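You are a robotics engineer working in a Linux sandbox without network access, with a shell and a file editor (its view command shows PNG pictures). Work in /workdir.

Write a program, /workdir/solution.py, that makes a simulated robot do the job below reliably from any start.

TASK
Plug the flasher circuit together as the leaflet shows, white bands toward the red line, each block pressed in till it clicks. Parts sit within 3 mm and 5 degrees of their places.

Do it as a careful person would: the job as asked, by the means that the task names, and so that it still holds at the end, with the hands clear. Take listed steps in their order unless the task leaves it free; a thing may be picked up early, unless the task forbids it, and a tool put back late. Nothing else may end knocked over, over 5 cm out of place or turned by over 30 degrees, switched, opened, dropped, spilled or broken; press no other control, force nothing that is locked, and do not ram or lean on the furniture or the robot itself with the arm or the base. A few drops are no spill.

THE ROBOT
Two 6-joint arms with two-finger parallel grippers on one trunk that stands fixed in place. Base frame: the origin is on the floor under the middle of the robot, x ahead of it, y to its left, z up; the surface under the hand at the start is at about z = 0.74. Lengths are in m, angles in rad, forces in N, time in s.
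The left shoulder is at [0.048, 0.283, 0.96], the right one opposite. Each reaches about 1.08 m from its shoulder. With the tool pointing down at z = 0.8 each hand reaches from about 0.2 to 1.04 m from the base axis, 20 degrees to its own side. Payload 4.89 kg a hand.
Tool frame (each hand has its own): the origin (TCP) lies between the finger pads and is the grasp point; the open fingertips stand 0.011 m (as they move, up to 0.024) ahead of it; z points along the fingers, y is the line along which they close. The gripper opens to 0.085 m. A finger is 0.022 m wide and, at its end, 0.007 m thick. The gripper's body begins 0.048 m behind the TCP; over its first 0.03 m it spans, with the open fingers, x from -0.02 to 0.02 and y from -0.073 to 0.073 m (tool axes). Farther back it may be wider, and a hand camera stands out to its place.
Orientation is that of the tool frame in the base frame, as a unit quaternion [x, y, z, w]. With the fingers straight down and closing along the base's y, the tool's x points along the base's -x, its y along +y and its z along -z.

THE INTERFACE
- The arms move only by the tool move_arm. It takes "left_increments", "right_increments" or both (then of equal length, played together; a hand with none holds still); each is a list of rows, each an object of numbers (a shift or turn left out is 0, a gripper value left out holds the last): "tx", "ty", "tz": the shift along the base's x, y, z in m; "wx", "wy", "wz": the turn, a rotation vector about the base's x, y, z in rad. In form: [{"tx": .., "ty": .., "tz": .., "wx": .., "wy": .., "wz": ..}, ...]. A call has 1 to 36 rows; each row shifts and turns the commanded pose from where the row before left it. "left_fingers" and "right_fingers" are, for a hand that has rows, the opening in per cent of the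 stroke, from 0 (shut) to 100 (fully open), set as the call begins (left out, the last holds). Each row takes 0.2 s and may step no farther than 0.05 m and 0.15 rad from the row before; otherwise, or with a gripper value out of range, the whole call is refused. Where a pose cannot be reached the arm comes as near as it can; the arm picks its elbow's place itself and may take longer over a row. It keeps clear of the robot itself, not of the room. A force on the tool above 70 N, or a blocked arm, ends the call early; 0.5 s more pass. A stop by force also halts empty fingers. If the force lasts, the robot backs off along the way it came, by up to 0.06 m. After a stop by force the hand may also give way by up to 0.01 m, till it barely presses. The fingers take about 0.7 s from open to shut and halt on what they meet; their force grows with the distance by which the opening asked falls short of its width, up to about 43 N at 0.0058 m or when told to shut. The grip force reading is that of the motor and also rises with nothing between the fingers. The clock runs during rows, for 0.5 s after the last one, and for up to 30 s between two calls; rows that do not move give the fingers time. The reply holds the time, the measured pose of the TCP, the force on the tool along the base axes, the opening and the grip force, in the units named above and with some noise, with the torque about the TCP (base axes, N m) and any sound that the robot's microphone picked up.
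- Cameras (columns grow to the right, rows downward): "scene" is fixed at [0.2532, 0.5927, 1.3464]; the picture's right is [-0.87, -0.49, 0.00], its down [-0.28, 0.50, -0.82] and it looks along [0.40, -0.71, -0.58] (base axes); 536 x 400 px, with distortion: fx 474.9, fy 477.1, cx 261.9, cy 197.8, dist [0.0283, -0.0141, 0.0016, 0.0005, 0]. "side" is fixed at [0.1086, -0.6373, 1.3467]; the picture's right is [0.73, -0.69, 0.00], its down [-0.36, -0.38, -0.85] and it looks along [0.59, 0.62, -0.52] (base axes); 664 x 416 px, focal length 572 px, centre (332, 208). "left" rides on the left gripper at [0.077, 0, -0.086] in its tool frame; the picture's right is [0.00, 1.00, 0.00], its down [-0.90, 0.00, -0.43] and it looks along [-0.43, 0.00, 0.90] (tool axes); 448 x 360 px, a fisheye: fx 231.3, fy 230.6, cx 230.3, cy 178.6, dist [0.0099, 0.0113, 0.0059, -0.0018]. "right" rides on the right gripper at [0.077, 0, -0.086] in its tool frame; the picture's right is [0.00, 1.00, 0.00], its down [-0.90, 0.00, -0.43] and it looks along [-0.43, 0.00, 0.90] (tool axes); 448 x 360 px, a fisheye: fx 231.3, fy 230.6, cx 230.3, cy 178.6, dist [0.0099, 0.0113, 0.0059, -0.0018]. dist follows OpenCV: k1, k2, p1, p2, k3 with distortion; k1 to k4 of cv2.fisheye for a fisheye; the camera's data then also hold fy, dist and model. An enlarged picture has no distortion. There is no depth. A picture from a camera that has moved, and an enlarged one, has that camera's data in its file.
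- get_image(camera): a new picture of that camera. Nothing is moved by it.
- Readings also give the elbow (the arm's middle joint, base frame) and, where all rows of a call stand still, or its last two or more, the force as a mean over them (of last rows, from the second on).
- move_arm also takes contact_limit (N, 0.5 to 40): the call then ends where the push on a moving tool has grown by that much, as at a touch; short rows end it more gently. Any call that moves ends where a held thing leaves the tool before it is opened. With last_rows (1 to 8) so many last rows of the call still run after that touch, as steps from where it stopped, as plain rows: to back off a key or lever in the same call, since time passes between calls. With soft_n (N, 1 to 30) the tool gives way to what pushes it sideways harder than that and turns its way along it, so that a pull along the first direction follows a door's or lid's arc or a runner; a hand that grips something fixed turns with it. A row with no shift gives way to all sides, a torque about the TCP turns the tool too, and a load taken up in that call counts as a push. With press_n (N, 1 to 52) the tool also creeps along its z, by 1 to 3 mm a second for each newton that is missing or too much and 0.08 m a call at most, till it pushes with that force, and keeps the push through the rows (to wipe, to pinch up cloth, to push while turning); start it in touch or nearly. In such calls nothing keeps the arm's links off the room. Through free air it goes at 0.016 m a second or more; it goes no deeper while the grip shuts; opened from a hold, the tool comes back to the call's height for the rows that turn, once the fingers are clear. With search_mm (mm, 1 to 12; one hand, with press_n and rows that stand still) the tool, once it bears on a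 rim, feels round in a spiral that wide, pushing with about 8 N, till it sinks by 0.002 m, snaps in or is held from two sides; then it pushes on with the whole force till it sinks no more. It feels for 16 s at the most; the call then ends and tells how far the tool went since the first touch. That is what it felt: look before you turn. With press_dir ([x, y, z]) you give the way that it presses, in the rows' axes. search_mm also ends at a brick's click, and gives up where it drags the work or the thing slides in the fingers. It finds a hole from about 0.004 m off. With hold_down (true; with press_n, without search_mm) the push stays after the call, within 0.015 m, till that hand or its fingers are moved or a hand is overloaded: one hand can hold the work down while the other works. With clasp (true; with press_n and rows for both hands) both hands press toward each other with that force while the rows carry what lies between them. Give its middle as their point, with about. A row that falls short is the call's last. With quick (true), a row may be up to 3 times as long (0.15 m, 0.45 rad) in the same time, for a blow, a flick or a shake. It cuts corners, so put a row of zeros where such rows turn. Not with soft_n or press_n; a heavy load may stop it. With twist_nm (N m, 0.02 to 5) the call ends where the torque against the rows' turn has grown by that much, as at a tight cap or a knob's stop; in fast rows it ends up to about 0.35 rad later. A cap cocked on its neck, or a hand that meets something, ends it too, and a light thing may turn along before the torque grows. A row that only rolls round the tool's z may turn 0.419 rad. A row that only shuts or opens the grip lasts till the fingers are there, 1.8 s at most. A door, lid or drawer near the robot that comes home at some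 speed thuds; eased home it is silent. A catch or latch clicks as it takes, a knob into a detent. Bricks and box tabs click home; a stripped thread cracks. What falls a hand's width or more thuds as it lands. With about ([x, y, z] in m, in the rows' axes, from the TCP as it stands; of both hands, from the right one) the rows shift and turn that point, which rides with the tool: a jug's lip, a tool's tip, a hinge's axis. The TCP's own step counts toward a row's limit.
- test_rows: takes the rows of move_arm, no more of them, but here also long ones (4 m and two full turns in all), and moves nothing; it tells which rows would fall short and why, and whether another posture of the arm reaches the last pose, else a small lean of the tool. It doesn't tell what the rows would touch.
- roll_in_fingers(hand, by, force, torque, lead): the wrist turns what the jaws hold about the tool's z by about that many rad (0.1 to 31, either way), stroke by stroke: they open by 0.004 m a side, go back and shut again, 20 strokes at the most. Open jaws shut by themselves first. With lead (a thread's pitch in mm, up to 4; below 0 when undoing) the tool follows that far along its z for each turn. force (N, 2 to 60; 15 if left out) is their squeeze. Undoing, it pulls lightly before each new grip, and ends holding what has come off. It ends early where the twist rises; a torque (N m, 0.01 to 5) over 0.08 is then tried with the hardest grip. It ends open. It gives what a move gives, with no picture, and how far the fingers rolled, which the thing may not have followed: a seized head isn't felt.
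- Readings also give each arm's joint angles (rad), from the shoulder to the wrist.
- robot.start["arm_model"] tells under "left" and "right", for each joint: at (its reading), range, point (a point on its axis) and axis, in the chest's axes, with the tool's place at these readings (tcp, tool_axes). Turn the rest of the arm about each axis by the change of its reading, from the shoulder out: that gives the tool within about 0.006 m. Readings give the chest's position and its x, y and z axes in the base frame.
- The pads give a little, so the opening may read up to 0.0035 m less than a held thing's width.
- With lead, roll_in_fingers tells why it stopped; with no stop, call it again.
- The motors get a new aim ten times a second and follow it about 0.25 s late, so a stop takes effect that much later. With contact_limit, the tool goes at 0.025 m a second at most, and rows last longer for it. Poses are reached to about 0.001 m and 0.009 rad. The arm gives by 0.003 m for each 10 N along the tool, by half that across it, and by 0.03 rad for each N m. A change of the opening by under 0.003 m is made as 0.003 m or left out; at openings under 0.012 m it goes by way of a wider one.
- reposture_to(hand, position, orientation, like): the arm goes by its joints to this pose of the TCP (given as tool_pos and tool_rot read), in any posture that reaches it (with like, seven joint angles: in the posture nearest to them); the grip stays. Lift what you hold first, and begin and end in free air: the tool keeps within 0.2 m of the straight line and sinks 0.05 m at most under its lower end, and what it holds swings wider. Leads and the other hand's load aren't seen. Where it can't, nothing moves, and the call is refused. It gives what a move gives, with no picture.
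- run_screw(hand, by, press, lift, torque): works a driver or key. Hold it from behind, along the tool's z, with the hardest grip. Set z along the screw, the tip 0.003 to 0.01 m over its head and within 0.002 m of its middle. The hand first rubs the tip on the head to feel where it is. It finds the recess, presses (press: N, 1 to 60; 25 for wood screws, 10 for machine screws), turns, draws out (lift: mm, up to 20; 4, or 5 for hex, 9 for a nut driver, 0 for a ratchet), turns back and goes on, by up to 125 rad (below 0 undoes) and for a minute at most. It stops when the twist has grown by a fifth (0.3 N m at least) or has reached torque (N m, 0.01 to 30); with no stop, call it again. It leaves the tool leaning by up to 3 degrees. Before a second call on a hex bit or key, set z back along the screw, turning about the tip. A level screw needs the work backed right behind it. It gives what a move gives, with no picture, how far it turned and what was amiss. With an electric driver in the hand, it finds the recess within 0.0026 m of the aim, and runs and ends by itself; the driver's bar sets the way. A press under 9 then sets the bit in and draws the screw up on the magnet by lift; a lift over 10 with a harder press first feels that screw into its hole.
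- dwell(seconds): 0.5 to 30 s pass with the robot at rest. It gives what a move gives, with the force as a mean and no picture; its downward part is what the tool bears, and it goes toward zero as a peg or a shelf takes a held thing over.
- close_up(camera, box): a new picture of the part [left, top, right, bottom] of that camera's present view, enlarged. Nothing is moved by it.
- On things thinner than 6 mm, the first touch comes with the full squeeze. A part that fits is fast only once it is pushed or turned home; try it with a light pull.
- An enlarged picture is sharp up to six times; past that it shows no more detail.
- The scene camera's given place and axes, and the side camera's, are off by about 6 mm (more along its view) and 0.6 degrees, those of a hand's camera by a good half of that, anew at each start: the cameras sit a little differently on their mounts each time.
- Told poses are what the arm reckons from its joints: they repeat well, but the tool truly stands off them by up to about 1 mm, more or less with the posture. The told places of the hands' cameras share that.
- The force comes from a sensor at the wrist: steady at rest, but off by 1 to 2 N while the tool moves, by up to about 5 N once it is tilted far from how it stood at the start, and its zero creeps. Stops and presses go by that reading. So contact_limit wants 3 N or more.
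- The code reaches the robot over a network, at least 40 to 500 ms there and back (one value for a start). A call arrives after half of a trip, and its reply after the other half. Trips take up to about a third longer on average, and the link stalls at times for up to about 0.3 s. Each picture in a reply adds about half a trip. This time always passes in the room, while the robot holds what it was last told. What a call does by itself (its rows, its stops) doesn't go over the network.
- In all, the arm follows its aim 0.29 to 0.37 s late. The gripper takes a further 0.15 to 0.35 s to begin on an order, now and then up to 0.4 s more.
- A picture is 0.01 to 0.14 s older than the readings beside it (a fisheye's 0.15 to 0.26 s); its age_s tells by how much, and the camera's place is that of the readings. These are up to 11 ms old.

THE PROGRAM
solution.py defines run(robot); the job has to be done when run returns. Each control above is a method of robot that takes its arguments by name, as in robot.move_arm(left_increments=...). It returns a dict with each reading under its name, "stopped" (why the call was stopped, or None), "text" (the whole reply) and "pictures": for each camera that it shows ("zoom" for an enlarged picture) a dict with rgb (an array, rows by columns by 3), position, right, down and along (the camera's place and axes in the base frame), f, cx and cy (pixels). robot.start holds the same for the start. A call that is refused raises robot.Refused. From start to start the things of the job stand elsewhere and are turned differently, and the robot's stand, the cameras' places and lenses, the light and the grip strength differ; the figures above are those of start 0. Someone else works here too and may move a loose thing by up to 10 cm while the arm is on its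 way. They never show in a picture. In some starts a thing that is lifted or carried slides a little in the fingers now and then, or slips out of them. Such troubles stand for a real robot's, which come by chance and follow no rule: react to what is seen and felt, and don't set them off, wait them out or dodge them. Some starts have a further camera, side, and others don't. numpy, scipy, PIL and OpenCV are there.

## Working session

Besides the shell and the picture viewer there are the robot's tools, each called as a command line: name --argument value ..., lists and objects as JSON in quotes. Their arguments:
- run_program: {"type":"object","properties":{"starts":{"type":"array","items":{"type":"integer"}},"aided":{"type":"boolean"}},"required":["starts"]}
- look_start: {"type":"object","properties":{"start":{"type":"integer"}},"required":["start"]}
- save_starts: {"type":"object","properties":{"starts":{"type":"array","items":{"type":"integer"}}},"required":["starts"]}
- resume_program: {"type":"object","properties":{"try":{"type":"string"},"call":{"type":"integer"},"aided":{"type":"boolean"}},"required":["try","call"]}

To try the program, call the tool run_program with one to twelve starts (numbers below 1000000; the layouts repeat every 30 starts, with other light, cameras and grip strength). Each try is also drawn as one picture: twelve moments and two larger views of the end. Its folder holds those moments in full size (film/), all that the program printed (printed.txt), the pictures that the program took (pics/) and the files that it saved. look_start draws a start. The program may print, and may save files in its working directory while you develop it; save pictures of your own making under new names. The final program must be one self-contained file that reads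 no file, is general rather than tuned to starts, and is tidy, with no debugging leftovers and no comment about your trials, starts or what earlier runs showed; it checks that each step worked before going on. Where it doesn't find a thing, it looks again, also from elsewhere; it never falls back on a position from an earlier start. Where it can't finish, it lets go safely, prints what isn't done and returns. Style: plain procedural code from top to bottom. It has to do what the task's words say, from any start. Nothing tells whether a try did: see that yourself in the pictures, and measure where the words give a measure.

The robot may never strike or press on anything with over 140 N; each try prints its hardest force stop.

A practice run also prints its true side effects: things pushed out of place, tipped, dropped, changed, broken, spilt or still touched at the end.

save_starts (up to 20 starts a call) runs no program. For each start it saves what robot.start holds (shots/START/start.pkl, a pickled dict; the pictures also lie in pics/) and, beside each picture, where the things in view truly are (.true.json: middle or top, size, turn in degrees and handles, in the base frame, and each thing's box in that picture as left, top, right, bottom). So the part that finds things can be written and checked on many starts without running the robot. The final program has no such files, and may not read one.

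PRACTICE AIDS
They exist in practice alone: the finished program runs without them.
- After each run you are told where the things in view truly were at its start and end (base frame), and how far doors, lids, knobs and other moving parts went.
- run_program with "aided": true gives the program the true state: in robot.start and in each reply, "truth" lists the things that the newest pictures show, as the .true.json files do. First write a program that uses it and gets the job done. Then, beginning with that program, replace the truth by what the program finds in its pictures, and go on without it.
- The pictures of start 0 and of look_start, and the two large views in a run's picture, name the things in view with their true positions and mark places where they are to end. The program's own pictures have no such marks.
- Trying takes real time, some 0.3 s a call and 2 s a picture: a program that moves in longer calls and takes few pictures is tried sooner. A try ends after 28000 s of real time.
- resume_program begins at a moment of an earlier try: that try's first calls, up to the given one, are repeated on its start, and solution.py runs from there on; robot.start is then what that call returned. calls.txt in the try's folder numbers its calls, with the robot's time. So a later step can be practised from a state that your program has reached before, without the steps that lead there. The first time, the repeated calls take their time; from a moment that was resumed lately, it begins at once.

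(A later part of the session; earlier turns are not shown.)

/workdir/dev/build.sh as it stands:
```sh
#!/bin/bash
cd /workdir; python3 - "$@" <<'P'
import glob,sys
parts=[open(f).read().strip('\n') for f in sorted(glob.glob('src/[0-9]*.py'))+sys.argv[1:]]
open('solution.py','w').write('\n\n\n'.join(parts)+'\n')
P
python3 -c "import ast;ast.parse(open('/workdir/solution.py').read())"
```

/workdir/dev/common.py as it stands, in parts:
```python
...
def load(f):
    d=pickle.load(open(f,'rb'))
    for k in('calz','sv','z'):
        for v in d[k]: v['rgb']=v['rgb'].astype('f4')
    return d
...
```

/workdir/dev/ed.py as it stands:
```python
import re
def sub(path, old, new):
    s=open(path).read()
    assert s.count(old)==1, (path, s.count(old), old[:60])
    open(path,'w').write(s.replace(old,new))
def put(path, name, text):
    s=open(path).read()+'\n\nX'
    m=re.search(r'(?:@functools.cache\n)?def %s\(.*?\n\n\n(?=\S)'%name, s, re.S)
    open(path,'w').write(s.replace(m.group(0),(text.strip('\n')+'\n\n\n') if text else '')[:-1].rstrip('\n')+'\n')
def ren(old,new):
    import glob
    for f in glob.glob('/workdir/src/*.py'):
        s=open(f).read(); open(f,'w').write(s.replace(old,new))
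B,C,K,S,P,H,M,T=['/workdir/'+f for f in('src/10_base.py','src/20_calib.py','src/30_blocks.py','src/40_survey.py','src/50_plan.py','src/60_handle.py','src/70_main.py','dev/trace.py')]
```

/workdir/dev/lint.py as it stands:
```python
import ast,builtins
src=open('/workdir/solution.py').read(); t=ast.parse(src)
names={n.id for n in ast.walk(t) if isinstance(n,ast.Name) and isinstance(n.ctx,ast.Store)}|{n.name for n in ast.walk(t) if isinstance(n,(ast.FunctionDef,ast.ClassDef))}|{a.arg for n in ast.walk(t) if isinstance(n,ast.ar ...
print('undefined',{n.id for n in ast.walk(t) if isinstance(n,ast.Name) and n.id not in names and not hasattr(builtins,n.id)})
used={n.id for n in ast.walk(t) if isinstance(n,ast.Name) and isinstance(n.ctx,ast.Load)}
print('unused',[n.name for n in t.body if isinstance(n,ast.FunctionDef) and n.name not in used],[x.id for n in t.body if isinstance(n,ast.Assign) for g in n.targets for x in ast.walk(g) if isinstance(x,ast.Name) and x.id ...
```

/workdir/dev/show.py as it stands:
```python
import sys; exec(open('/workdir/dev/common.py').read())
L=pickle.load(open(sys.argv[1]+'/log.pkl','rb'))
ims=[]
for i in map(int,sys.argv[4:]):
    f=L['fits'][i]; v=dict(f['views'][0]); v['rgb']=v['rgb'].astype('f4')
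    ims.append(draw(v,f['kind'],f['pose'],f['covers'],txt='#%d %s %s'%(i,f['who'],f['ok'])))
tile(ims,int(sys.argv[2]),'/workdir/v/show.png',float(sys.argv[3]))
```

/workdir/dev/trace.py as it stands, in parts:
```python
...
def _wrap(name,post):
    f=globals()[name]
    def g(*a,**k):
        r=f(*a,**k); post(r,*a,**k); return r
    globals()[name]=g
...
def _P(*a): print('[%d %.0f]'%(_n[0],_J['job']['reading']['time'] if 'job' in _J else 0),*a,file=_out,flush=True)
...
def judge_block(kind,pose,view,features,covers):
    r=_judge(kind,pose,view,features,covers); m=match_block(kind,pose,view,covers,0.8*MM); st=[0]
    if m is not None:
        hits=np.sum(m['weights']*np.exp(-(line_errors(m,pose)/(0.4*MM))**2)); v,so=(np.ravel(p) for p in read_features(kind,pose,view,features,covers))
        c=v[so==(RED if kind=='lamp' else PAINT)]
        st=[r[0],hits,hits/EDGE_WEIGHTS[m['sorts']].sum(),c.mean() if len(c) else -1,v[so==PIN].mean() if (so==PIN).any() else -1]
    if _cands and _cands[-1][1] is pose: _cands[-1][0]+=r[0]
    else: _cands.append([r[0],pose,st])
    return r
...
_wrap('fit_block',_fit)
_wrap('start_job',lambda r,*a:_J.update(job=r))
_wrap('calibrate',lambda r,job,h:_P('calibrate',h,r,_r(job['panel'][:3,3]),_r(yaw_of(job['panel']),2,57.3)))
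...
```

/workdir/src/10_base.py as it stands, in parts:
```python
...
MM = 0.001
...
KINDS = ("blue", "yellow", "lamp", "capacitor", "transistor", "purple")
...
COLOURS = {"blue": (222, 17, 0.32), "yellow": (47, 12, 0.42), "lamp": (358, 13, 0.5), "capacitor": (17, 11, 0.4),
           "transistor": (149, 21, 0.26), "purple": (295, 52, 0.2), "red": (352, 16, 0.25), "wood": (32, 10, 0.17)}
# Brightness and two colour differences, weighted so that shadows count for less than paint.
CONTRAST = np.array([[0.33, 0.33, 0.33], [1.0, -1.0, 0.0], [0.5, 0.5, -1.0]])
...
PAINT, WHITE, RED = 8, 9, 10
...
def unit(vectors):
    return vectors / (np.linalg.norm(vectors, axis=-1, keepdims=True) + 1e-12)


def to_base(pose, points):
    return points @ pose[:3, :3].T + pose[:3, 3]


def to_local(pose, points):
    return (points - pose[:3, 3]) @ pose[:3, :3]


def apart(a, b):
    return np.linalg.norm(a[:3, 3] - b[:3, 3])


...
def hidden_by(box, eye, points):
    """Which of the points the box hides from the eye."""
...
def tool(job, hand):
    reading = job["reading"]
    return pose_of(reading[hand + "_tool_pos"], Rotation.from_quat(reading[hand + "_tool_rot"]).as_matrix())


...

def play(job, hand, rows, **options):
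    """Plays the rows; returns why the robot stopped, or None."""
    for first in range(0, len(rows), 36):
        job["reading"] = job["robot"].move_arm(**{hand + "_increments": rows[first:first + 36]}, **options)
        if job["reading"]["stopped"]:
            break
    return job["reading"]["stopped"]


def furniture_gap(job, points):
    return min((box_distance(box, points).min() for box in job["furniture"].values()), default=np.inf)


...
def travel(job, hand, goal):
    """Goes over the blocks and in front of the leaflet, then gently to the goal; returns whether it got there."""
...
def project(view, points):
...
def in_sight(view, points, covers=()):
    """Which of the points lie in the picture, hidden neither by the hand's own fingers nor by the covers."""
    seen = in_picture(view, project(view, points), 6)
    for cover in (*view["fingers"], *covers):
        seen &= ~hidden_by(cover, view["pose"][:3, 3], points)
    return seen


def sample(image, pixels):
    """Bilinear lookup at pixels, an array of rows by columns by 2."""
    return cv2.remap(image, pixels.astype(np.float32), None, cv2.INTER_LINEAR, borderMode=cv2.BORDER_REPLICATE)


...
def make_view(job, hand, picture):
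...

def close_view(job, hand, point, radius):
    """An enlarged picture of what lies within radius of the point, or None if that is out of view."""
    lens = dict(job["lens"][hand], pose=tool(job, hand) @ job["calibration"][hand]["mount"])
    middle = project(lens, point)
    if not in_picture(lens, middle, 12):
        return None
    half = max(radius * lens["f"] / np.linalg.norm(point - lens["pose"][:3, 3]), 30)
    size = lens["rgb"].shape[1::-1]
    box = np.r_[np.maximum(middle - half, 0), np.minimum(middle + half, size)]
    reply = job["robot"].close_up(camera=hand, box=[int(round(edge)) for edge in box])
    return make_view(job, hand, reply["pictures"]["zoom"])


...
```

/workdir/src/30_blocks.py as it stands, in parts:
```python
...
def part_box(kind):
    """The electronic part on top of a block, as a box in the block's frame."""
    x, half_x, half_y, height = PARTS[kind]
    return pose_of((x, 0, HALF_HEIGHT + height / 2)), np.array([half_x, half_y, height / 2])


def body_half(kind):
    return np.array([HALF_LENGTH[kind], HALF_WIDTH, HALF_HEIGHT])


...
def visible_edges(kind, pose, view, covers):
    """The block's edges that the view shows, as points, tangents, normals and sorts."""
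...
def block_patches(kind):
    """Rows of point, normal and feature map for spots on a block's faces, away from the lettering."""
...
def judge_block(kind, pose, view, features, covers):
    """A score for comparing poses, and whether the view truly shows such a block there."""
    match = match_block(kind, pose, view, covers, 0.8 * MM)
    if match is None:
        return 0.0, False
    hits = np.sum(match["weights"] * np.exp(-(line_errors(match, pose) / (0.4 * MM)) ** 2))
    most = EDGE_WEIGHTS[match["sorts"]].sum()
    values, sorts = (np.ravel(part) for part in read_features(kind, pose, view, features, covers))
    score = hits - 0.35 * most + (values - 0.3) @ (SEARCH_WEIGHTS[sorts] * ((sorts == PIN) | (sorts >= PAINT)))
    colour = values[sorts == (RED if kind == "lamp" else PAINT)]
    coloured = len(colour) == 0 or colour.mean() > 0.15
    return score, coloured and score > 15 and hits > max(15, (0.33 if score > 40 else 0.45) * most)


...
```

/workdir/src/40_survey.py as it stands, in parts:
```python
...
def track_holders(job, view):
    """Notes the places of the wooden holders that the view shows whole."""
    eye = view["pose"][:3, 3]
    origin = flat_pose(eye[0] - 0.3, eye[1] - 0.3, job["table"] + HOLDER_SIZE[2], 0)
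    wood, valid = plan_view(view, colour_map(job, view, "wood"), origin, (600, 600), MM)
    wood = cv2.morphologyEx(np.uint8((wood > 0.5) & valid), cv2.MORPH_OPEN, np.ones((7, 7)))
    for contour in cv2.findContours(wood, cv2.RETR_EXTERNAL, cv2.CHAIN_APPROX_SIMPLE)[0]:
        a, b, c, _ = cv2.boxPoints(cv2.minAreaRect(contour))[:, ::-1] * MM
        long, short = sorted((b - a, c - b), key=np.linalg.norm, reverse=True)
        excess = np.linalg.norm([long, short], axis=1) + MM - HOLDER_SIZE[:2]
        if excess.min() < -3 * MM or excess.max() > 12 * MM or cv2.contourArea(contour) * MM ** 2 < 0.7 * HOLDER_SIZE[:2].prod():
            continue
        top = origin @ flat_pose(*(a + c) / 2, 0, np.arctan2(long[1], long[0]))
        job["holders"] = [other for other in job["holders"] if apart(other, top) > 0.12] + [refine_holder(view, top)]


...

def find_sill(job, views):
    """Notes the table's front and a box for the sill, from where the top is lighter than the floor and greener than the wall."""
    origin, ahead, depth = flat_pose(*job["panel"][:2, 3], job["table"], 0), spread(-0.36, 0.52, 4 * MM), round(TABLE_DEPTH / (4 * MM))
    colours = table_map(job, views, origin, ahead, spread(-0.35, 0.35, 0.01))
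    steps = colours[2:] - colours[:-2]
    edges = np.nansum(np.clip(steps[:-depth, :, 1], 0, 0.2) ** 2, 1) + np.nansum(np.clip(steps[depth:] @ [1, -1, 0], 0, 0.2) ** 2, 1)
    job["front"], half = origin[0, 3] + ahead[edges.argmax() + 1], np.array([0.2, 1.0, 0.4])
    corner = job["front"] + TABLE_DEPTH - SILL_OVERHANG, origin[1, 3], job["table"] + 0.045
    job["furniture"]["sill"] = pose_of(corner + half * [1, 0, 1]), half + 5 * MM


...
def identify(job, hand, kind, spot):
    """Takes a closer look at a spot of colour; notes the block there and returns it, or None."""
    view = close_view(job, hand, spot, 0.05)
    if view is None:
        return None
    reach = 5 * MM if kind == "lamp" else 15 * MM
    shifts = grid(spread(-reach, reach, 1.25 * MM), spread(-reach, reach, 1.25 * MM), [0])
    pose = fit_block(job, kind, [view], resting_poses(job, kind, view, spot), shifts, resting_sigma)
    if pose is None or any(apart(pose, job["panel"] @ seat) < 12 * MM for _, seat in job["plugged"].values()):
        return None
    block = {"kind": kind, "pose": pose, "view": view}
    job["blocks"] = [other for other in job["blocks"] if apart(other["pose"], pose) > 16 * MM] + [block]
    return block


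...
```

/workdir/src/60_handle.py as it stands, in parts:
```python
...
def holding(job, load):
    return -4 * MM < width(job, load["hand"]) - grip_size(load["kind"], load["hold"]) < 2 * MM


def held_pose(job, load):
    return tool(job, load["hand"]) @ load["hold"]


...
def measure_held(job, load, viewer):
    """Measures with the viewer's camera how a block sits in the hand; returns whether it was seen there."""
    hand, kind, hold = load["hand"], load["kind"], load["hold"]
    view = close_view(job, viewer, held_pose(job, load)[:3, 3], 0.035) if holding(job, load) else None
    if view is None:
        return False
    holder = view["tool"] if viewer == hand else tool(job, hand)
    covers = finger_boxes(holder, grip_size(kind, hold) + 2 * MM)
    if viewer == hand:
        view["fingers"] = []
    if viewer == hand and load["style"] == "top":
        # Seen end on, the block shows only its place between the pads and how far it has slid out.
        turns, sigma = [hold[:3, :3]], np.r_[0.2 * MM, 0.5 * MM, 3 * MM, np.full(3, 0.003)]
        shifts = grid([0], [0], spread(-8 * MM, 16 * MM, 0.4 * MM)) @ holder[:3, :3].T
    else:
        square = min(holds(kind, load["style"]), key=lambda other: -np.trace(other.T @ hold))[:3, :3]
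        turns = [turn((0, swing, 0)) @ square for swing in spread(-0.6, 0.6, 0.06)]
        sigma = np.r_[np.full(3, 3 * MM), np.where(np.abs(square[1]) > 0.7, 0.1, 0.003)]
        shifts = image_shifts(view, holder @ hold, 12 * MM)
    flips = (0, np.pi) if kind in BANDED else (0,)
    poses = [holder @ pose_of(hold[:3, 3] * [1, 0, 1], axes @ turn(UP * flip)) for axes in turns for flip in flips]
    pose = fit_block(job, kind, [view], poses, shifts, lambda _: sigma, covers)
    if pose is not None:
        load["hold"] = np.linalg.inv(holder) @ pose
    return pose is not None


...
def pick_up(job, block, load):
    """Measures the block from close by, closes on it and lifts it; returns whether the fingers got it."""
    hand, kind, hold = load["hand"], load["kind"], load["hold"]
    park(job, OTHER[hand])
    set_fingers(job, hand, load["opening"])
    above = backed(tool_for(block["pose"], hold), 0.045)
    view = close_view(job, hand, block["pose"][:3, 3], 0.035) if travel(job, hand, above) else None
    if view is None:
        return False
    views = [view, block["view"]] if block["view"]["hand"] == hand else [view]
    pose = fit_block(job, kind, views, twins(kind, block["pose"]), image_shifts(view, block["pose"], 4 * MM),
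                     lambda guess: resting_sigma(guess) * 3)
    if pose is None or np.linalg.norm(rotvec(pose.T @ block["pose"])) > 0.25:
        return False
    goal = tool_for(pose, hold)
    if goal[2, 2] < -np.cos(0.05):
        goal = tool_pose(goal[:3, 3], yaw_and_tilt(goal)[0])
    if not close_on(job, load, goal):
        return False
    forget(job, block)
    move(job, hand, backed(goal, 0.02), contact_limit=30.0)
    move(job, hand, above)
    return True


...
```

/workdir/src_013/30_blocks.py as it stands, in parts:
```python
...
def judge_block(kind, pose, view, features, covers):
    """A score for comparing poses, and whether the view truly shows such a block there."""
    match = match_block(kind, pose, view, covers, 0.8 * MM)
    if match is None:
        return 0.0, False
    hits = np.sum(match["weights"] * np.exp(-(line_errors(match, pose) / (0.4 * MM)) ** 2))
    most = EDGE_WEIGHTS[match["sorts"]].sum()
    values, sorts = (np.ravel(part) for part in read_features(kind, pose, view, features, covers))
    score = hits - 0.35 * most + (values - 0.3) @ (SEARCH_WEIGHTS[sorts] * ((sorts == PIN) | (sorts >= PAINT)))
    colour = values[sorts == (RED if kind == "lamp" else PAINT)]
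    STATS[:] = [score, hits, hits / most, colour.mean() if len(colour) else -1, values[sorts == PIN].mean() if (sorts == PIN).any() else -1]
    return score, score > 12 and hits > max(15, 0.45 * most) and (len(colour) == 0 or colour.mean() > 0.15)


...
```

```bash
cd /workdir; cp -r src src_015; python3 - <<'E'
exec(open('dev/ed.py').read())
sub(B,'''# Brightness and two colour''','''# The hues that a block's faces keep when glare makes them pale.
HUE_RANGES = {"blue": (195, 243), "yellow": (32, 70), "lamp": (-30, 20), "capacitor": (-5, 30), "transistor": (120, 190),
              "purple": (245, 345)}
# Brightness and two colour''')
put(B,'play','''
def play(job, hand, rows, **options):
    """Plays the rows; returns why the robot stopped or refused, or None."""
    for first in range(0, len(rows), 36):
        try:
            job["reading"] = job["robot"].move_arm(**{hand + "_increments": rows[first:first + 36]}, **options)
        except job["robot"].Refused as refusal:
            return f"refused: {refusal}"
        if job["reading"]["stopped"]:
            break
    return job["reading"]["stopped"]
''')
put(B,'close_view','''
def close_view(job, hand, point, radius):
    """An enlarged picture of what lies within radius of the point."""
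    lens = dict(job["lens"][hand], pose=tool(job, hand) @ job["calibration"][hand]["mount"])
    size = np.array(lens["rgb"].shape[1::-1])
    middle = np.clip(project(lens, point), 12, size - 12)
    half = max(radius * lens["f"] / np.linalg.norm(point - lens["pose"][:3, 3]), 30)
    box = np.r_[np.maximum(middle - half, 0), np.minimum(middle + half, size)]
    reply = job["robot"].close_up(camera=hand, box=[int(round(edge)) for edge in box])
    return make_view(job, hand, reply["pictures"]["zoom"])
''')
put(K,'colour_map','''
def hue_and_saturation(job, view):
    image = cv2.GaussianBlur(view["rgb"] / job["white"][view["hand"]], (0, 0), 0.7) + 6
    return cv2.split(cv2.cvtColor(image.astype(np.float32), cv2.COLOR_RGB2HSV))[:2]


def colour_map(job, view, name):
    """How well each pixel has the named colour, from 0 to 1."""
    (hue, saturation), (middle, tolerance, least) = hue_and_saturation(job, view), COLOURS[name]
    miss = np.abs((hue - middle + 180) % 360 - 180)
    return np.clip((tolerance - miss) / 3, 0, 1) * np.clip((saturation - least) / 0.06, 0, 1)
''')
put(K,'read_features','''
def visible_patches(kind, pose, view, covers):
    """The block's spots that the view shows, and their feature maps."""
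    rows, eye = block_patches(kind), to_local(pose, view["pose"][:3, 3])
    spots, normals, layers = rows[:, :3], rows[:, 3:6], rows[:, 6].astype(int)
    on_face = (np.sum(normals * unit(eye - spots), 1) > 0.25) & ~hidden_by(part_box(kind), eye, spots)
    seen = np.where(layers == RED, ~hidden_by((np.eye(4), body_half(kind)), eye, spots), on_face)
    seen &= in_sight(view, to_base(pose, spots), covers)
    return spots[seen], layers[seen]


def has_colour(job, kind, pose, view):
    """Whether the view shows that kind's hue where a block at the pose has its paint, or a lamp its red part."""
    spots, layers = visible_patches(kind, pose, view, ())
    pixels = project(view, to_base(pose, spots[layers == (RED if kind == "lamp" else PAINT)]))
    if len(pixels) == 0:
        return kind == "lamp"
    hue, saturation = (sample(image, pixels[None]) for image in hue_and_saturation(job, view))
    low, high = HUE_RANGES[kind]
    return np.mean(((hue - low) % 360 < high - low) & (saturation > 0.15)) > 0.4


def read_features(kind, pose, view, features, covers, shifts=np.zeros((1, 3))):
    """What the maps hold at the block's visible points, for each shift of the pose; also each point's sort."""
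    maps, scale = features
    points, tangents, _, sorts = visible_edges(kind, pose, view, covers)
    along = project(view, to_base(pose, points + tangents * 1e-4)) - project(view, to_base(pose, points))
    directions = np.round(np.arctan2(along[:, 1], along[:, 0]) / (np.pi / 8) + 4).astype(int) % 8
    spots, layers = visible_patches(kind, pose, view, covers)
    pixels = project(view, to_base(pose, np.r_[points, spots]))
    moves = project(view, pose[:3, 3] + shifts) - project(view, pose[:3, 3])
    cells = ((pixels + moves[:, None] + 0.5) * scale).astype(int).clip(0, np.array(maps.shape[:0:-1]) - 1)
    return maps[np.r_[directions, layers], cells[..., 1], cells[..., 0]], np.r_[sorts, layers]
''')
sub(K,'''    colour = values[sorts == (RED if kind == "lamp" else PAINT)]
    coloured = len(colour) == 0 or colour.mean() > 0.15
    return score, coloured and score''','''    return score, score''')
sub(S,'''    view = close_view(job, hand, spot, 0.05)
    if view is None:
        return None
    reach = 5''','''    view = close_view(job, hand, spot, 0.05)
    reach = 5''')
sub(S,'''    if pose is None or any(apart(pose, job["panel"] @ seat) < 12 * MM for _, seat in job["plugged"].values()):
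        return None
''','''    if pose is None or not has_colour(job, kind, pose, view):
        return None
    if any(apart(pose, job["panel"] @ seat) < 12 * MM for _, seat in job["plugged"].values()):
        return None
''')
sub(H,'''    view = close_view(job, viewer, held_pose(job, load)[:3, 3], 0.035) if holding(job, load) else None
    if view is None:
        return False
''','''    if not holding(job, load):
        return False
    view = close_view(job, viewer, held_pose(job, load)[:3, 3], 0.035)
''')
sub(H,'''    view = close_view(job, hand, block["pose"][:3, 3], 0.035) if travel(job, hand, above) else None
    if view is None:
        return False
''','''    if not travel(job, hand, above):
        return False
    view = close_view(job, hand, block["pose"][:3, 3], 0.035)
''')
E
cat > dev/t31.py <<'E'
exec(open('dev/common.py').read())
import re,collections
n=collections.Counter()
for d in sorted(glob.glob('runs/01[45]_*')):
    if not os.path.exists(d+'/log.pkl'): continue
    L=pickle.load(open(d+'/log.pkl','rb')); job=L['job']
    st={}
    for l in open(d+'/trace.txt'):
        m=re.search(r'fit#(\d+) (\w+) (\w+) (\w+) (ok|NO) \[([^\]]*)\]',l)
        if m: st[int(m[1])]=[float(x) for x in m[6].split(',')]
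    for i,f in enumerate(L['fits']):
        s=st[i]
        if f['who']!='identify' or len(s)<4: continue
        good=s[0]>15 and s[1]>15 and s[2]>(0.33 if s[0]>40 else 0.45)
        if not good: continue
        v=dict(f['views'][0]); v['rgb']=v['rgb'].astype('f4')
        c=has_colour(job,f['kind'],f['pose'],v); n[(f['ok'],bool(c))]+=1
        others=[k for k in KINDS if k!=f['kind'] and has_colour(job,k,f['pose'],v)]
        for k in others: n[(f['kind'],k)]+=1
        if not c or s[0]<32: print(d,i,f['kind'],f['ok'],c,s,f['pose'][:3,3])
print(n)
E
python3 dev/t31.py
```

```text
runs/014_start53 93 blue True True [18.14, 31.16, 0.47, 0.73, 0.14] [ 0.4325 -0.3649  0.7494]
runs/014_start56 15 purple True True [27.91, 32.77, 0.92, 1.0, -1.0] [ 0.5623 -0.282   0.7691]
runs/015_start56 16 purple True True [28.32, 33.18, 0.93, 1.0, -1.0] [ 0.5623 -0.2822  0.7693]
Counter({(True, True): 585, ('capacitor', 'lamp'): 107, ('lamp', 'blue'): 52, (False, True): 15, ('lamp', 'yellow'): 2, ('yellow', 'lamp'): 1, ('lamp', 'transistor'): 1})
```

```bash
cd /workdir; python3 - <<'E'
exec(open('dev/ed.py').read())
sub(B,'''# The hues that a block's faces keep when glare makes them pale.
HUE_RANGES = {"blue": (195, 243), "yellow": (32, 70), "lamp": (-30, 20), "capacitor": (-5, 30), "transistor": (120, 190),
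              "purple": (245, 345)}
''','''# Lowest hue, highest hue and least saturation that the colours keep when glare makes them pale.
PALE_COLOURS = {"blue": (200, 243, 0.3), "yellow": (32, 70, 0.17), "lamp": (-25, 15, 0.25),
                "capacitor": (-5, 30, 0.15), "transistor": (120, 188, 0.17), "purple": (245, 345, 0.18)}
''')
sub(K,'''    low, high = HUE_RANGES[kind]
    return np.mean(((hue - low) % 360 < high - low) & (saturation > 0.15)) > 0.4''','''    low, high, least = PALE_COLOURS[kind]
    return np.mean(((hue - low) % 360 < high - low) & (saturation > least)) > 0.4''')
E
python3 dev/t31.py; python3 dev/show.py runs/014_start53 1 1 93
```

```text
runs/014_start53 93 blue True True [18.14, 31.16, 0.47, 0.73, 0.14] [ 0.4325 -0.3649  0.7494]
runs/014_start56 15 purple True True [27.91, 32.77, 0.92, 1.0, -1.0] [ 0.5623 -0.282   0.7691]
runs/015_start56 16 purple True True [28.32, 33.18, 0.93, 1.0, -1.0] [ 0.5623 -0.2822  0.7693]
Counter({(True, True): 585, ('capacitor', 'lamp'): 96, (False, True): 15, ('lamp', 'yellow'): 2, ('yellow', 'lamp'): 1, ('lamp', 'transistor'): 1})
```

View /workdir/v/show.png

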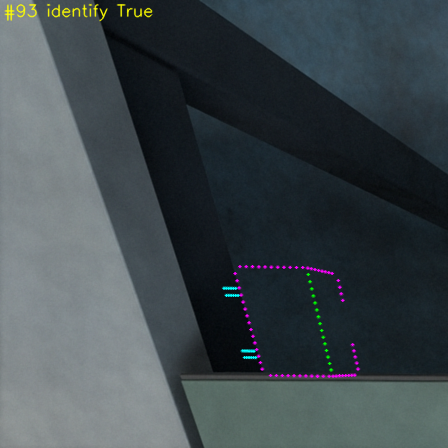

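```bash
cd /workdir; python3 - <<'E'
exec(open('dev/ed.py').read())
sub(S,'''    find_sill(job, views)

''','''    find_sill(job, views)
    job["blocks"] = [block for block in job["blocks"] if block["pose"][0, 3] > job["front"]]

''')
sub(T,"_wrap('start_job'","_wrap('has_colour',lambda r,*a:r or _P('  COLOUR False',a[1]))\n_wrap('play',lambda r,*a,**k:r and 'refused' in r and _P('  REFUSED',r))\n_wrap('start_job'")
E
dev/build.sh; python3 dev/lint.py; dev/build.sh dev/trace.py
```

```text
undefined {'refusal'}
unused ['run'] []
```

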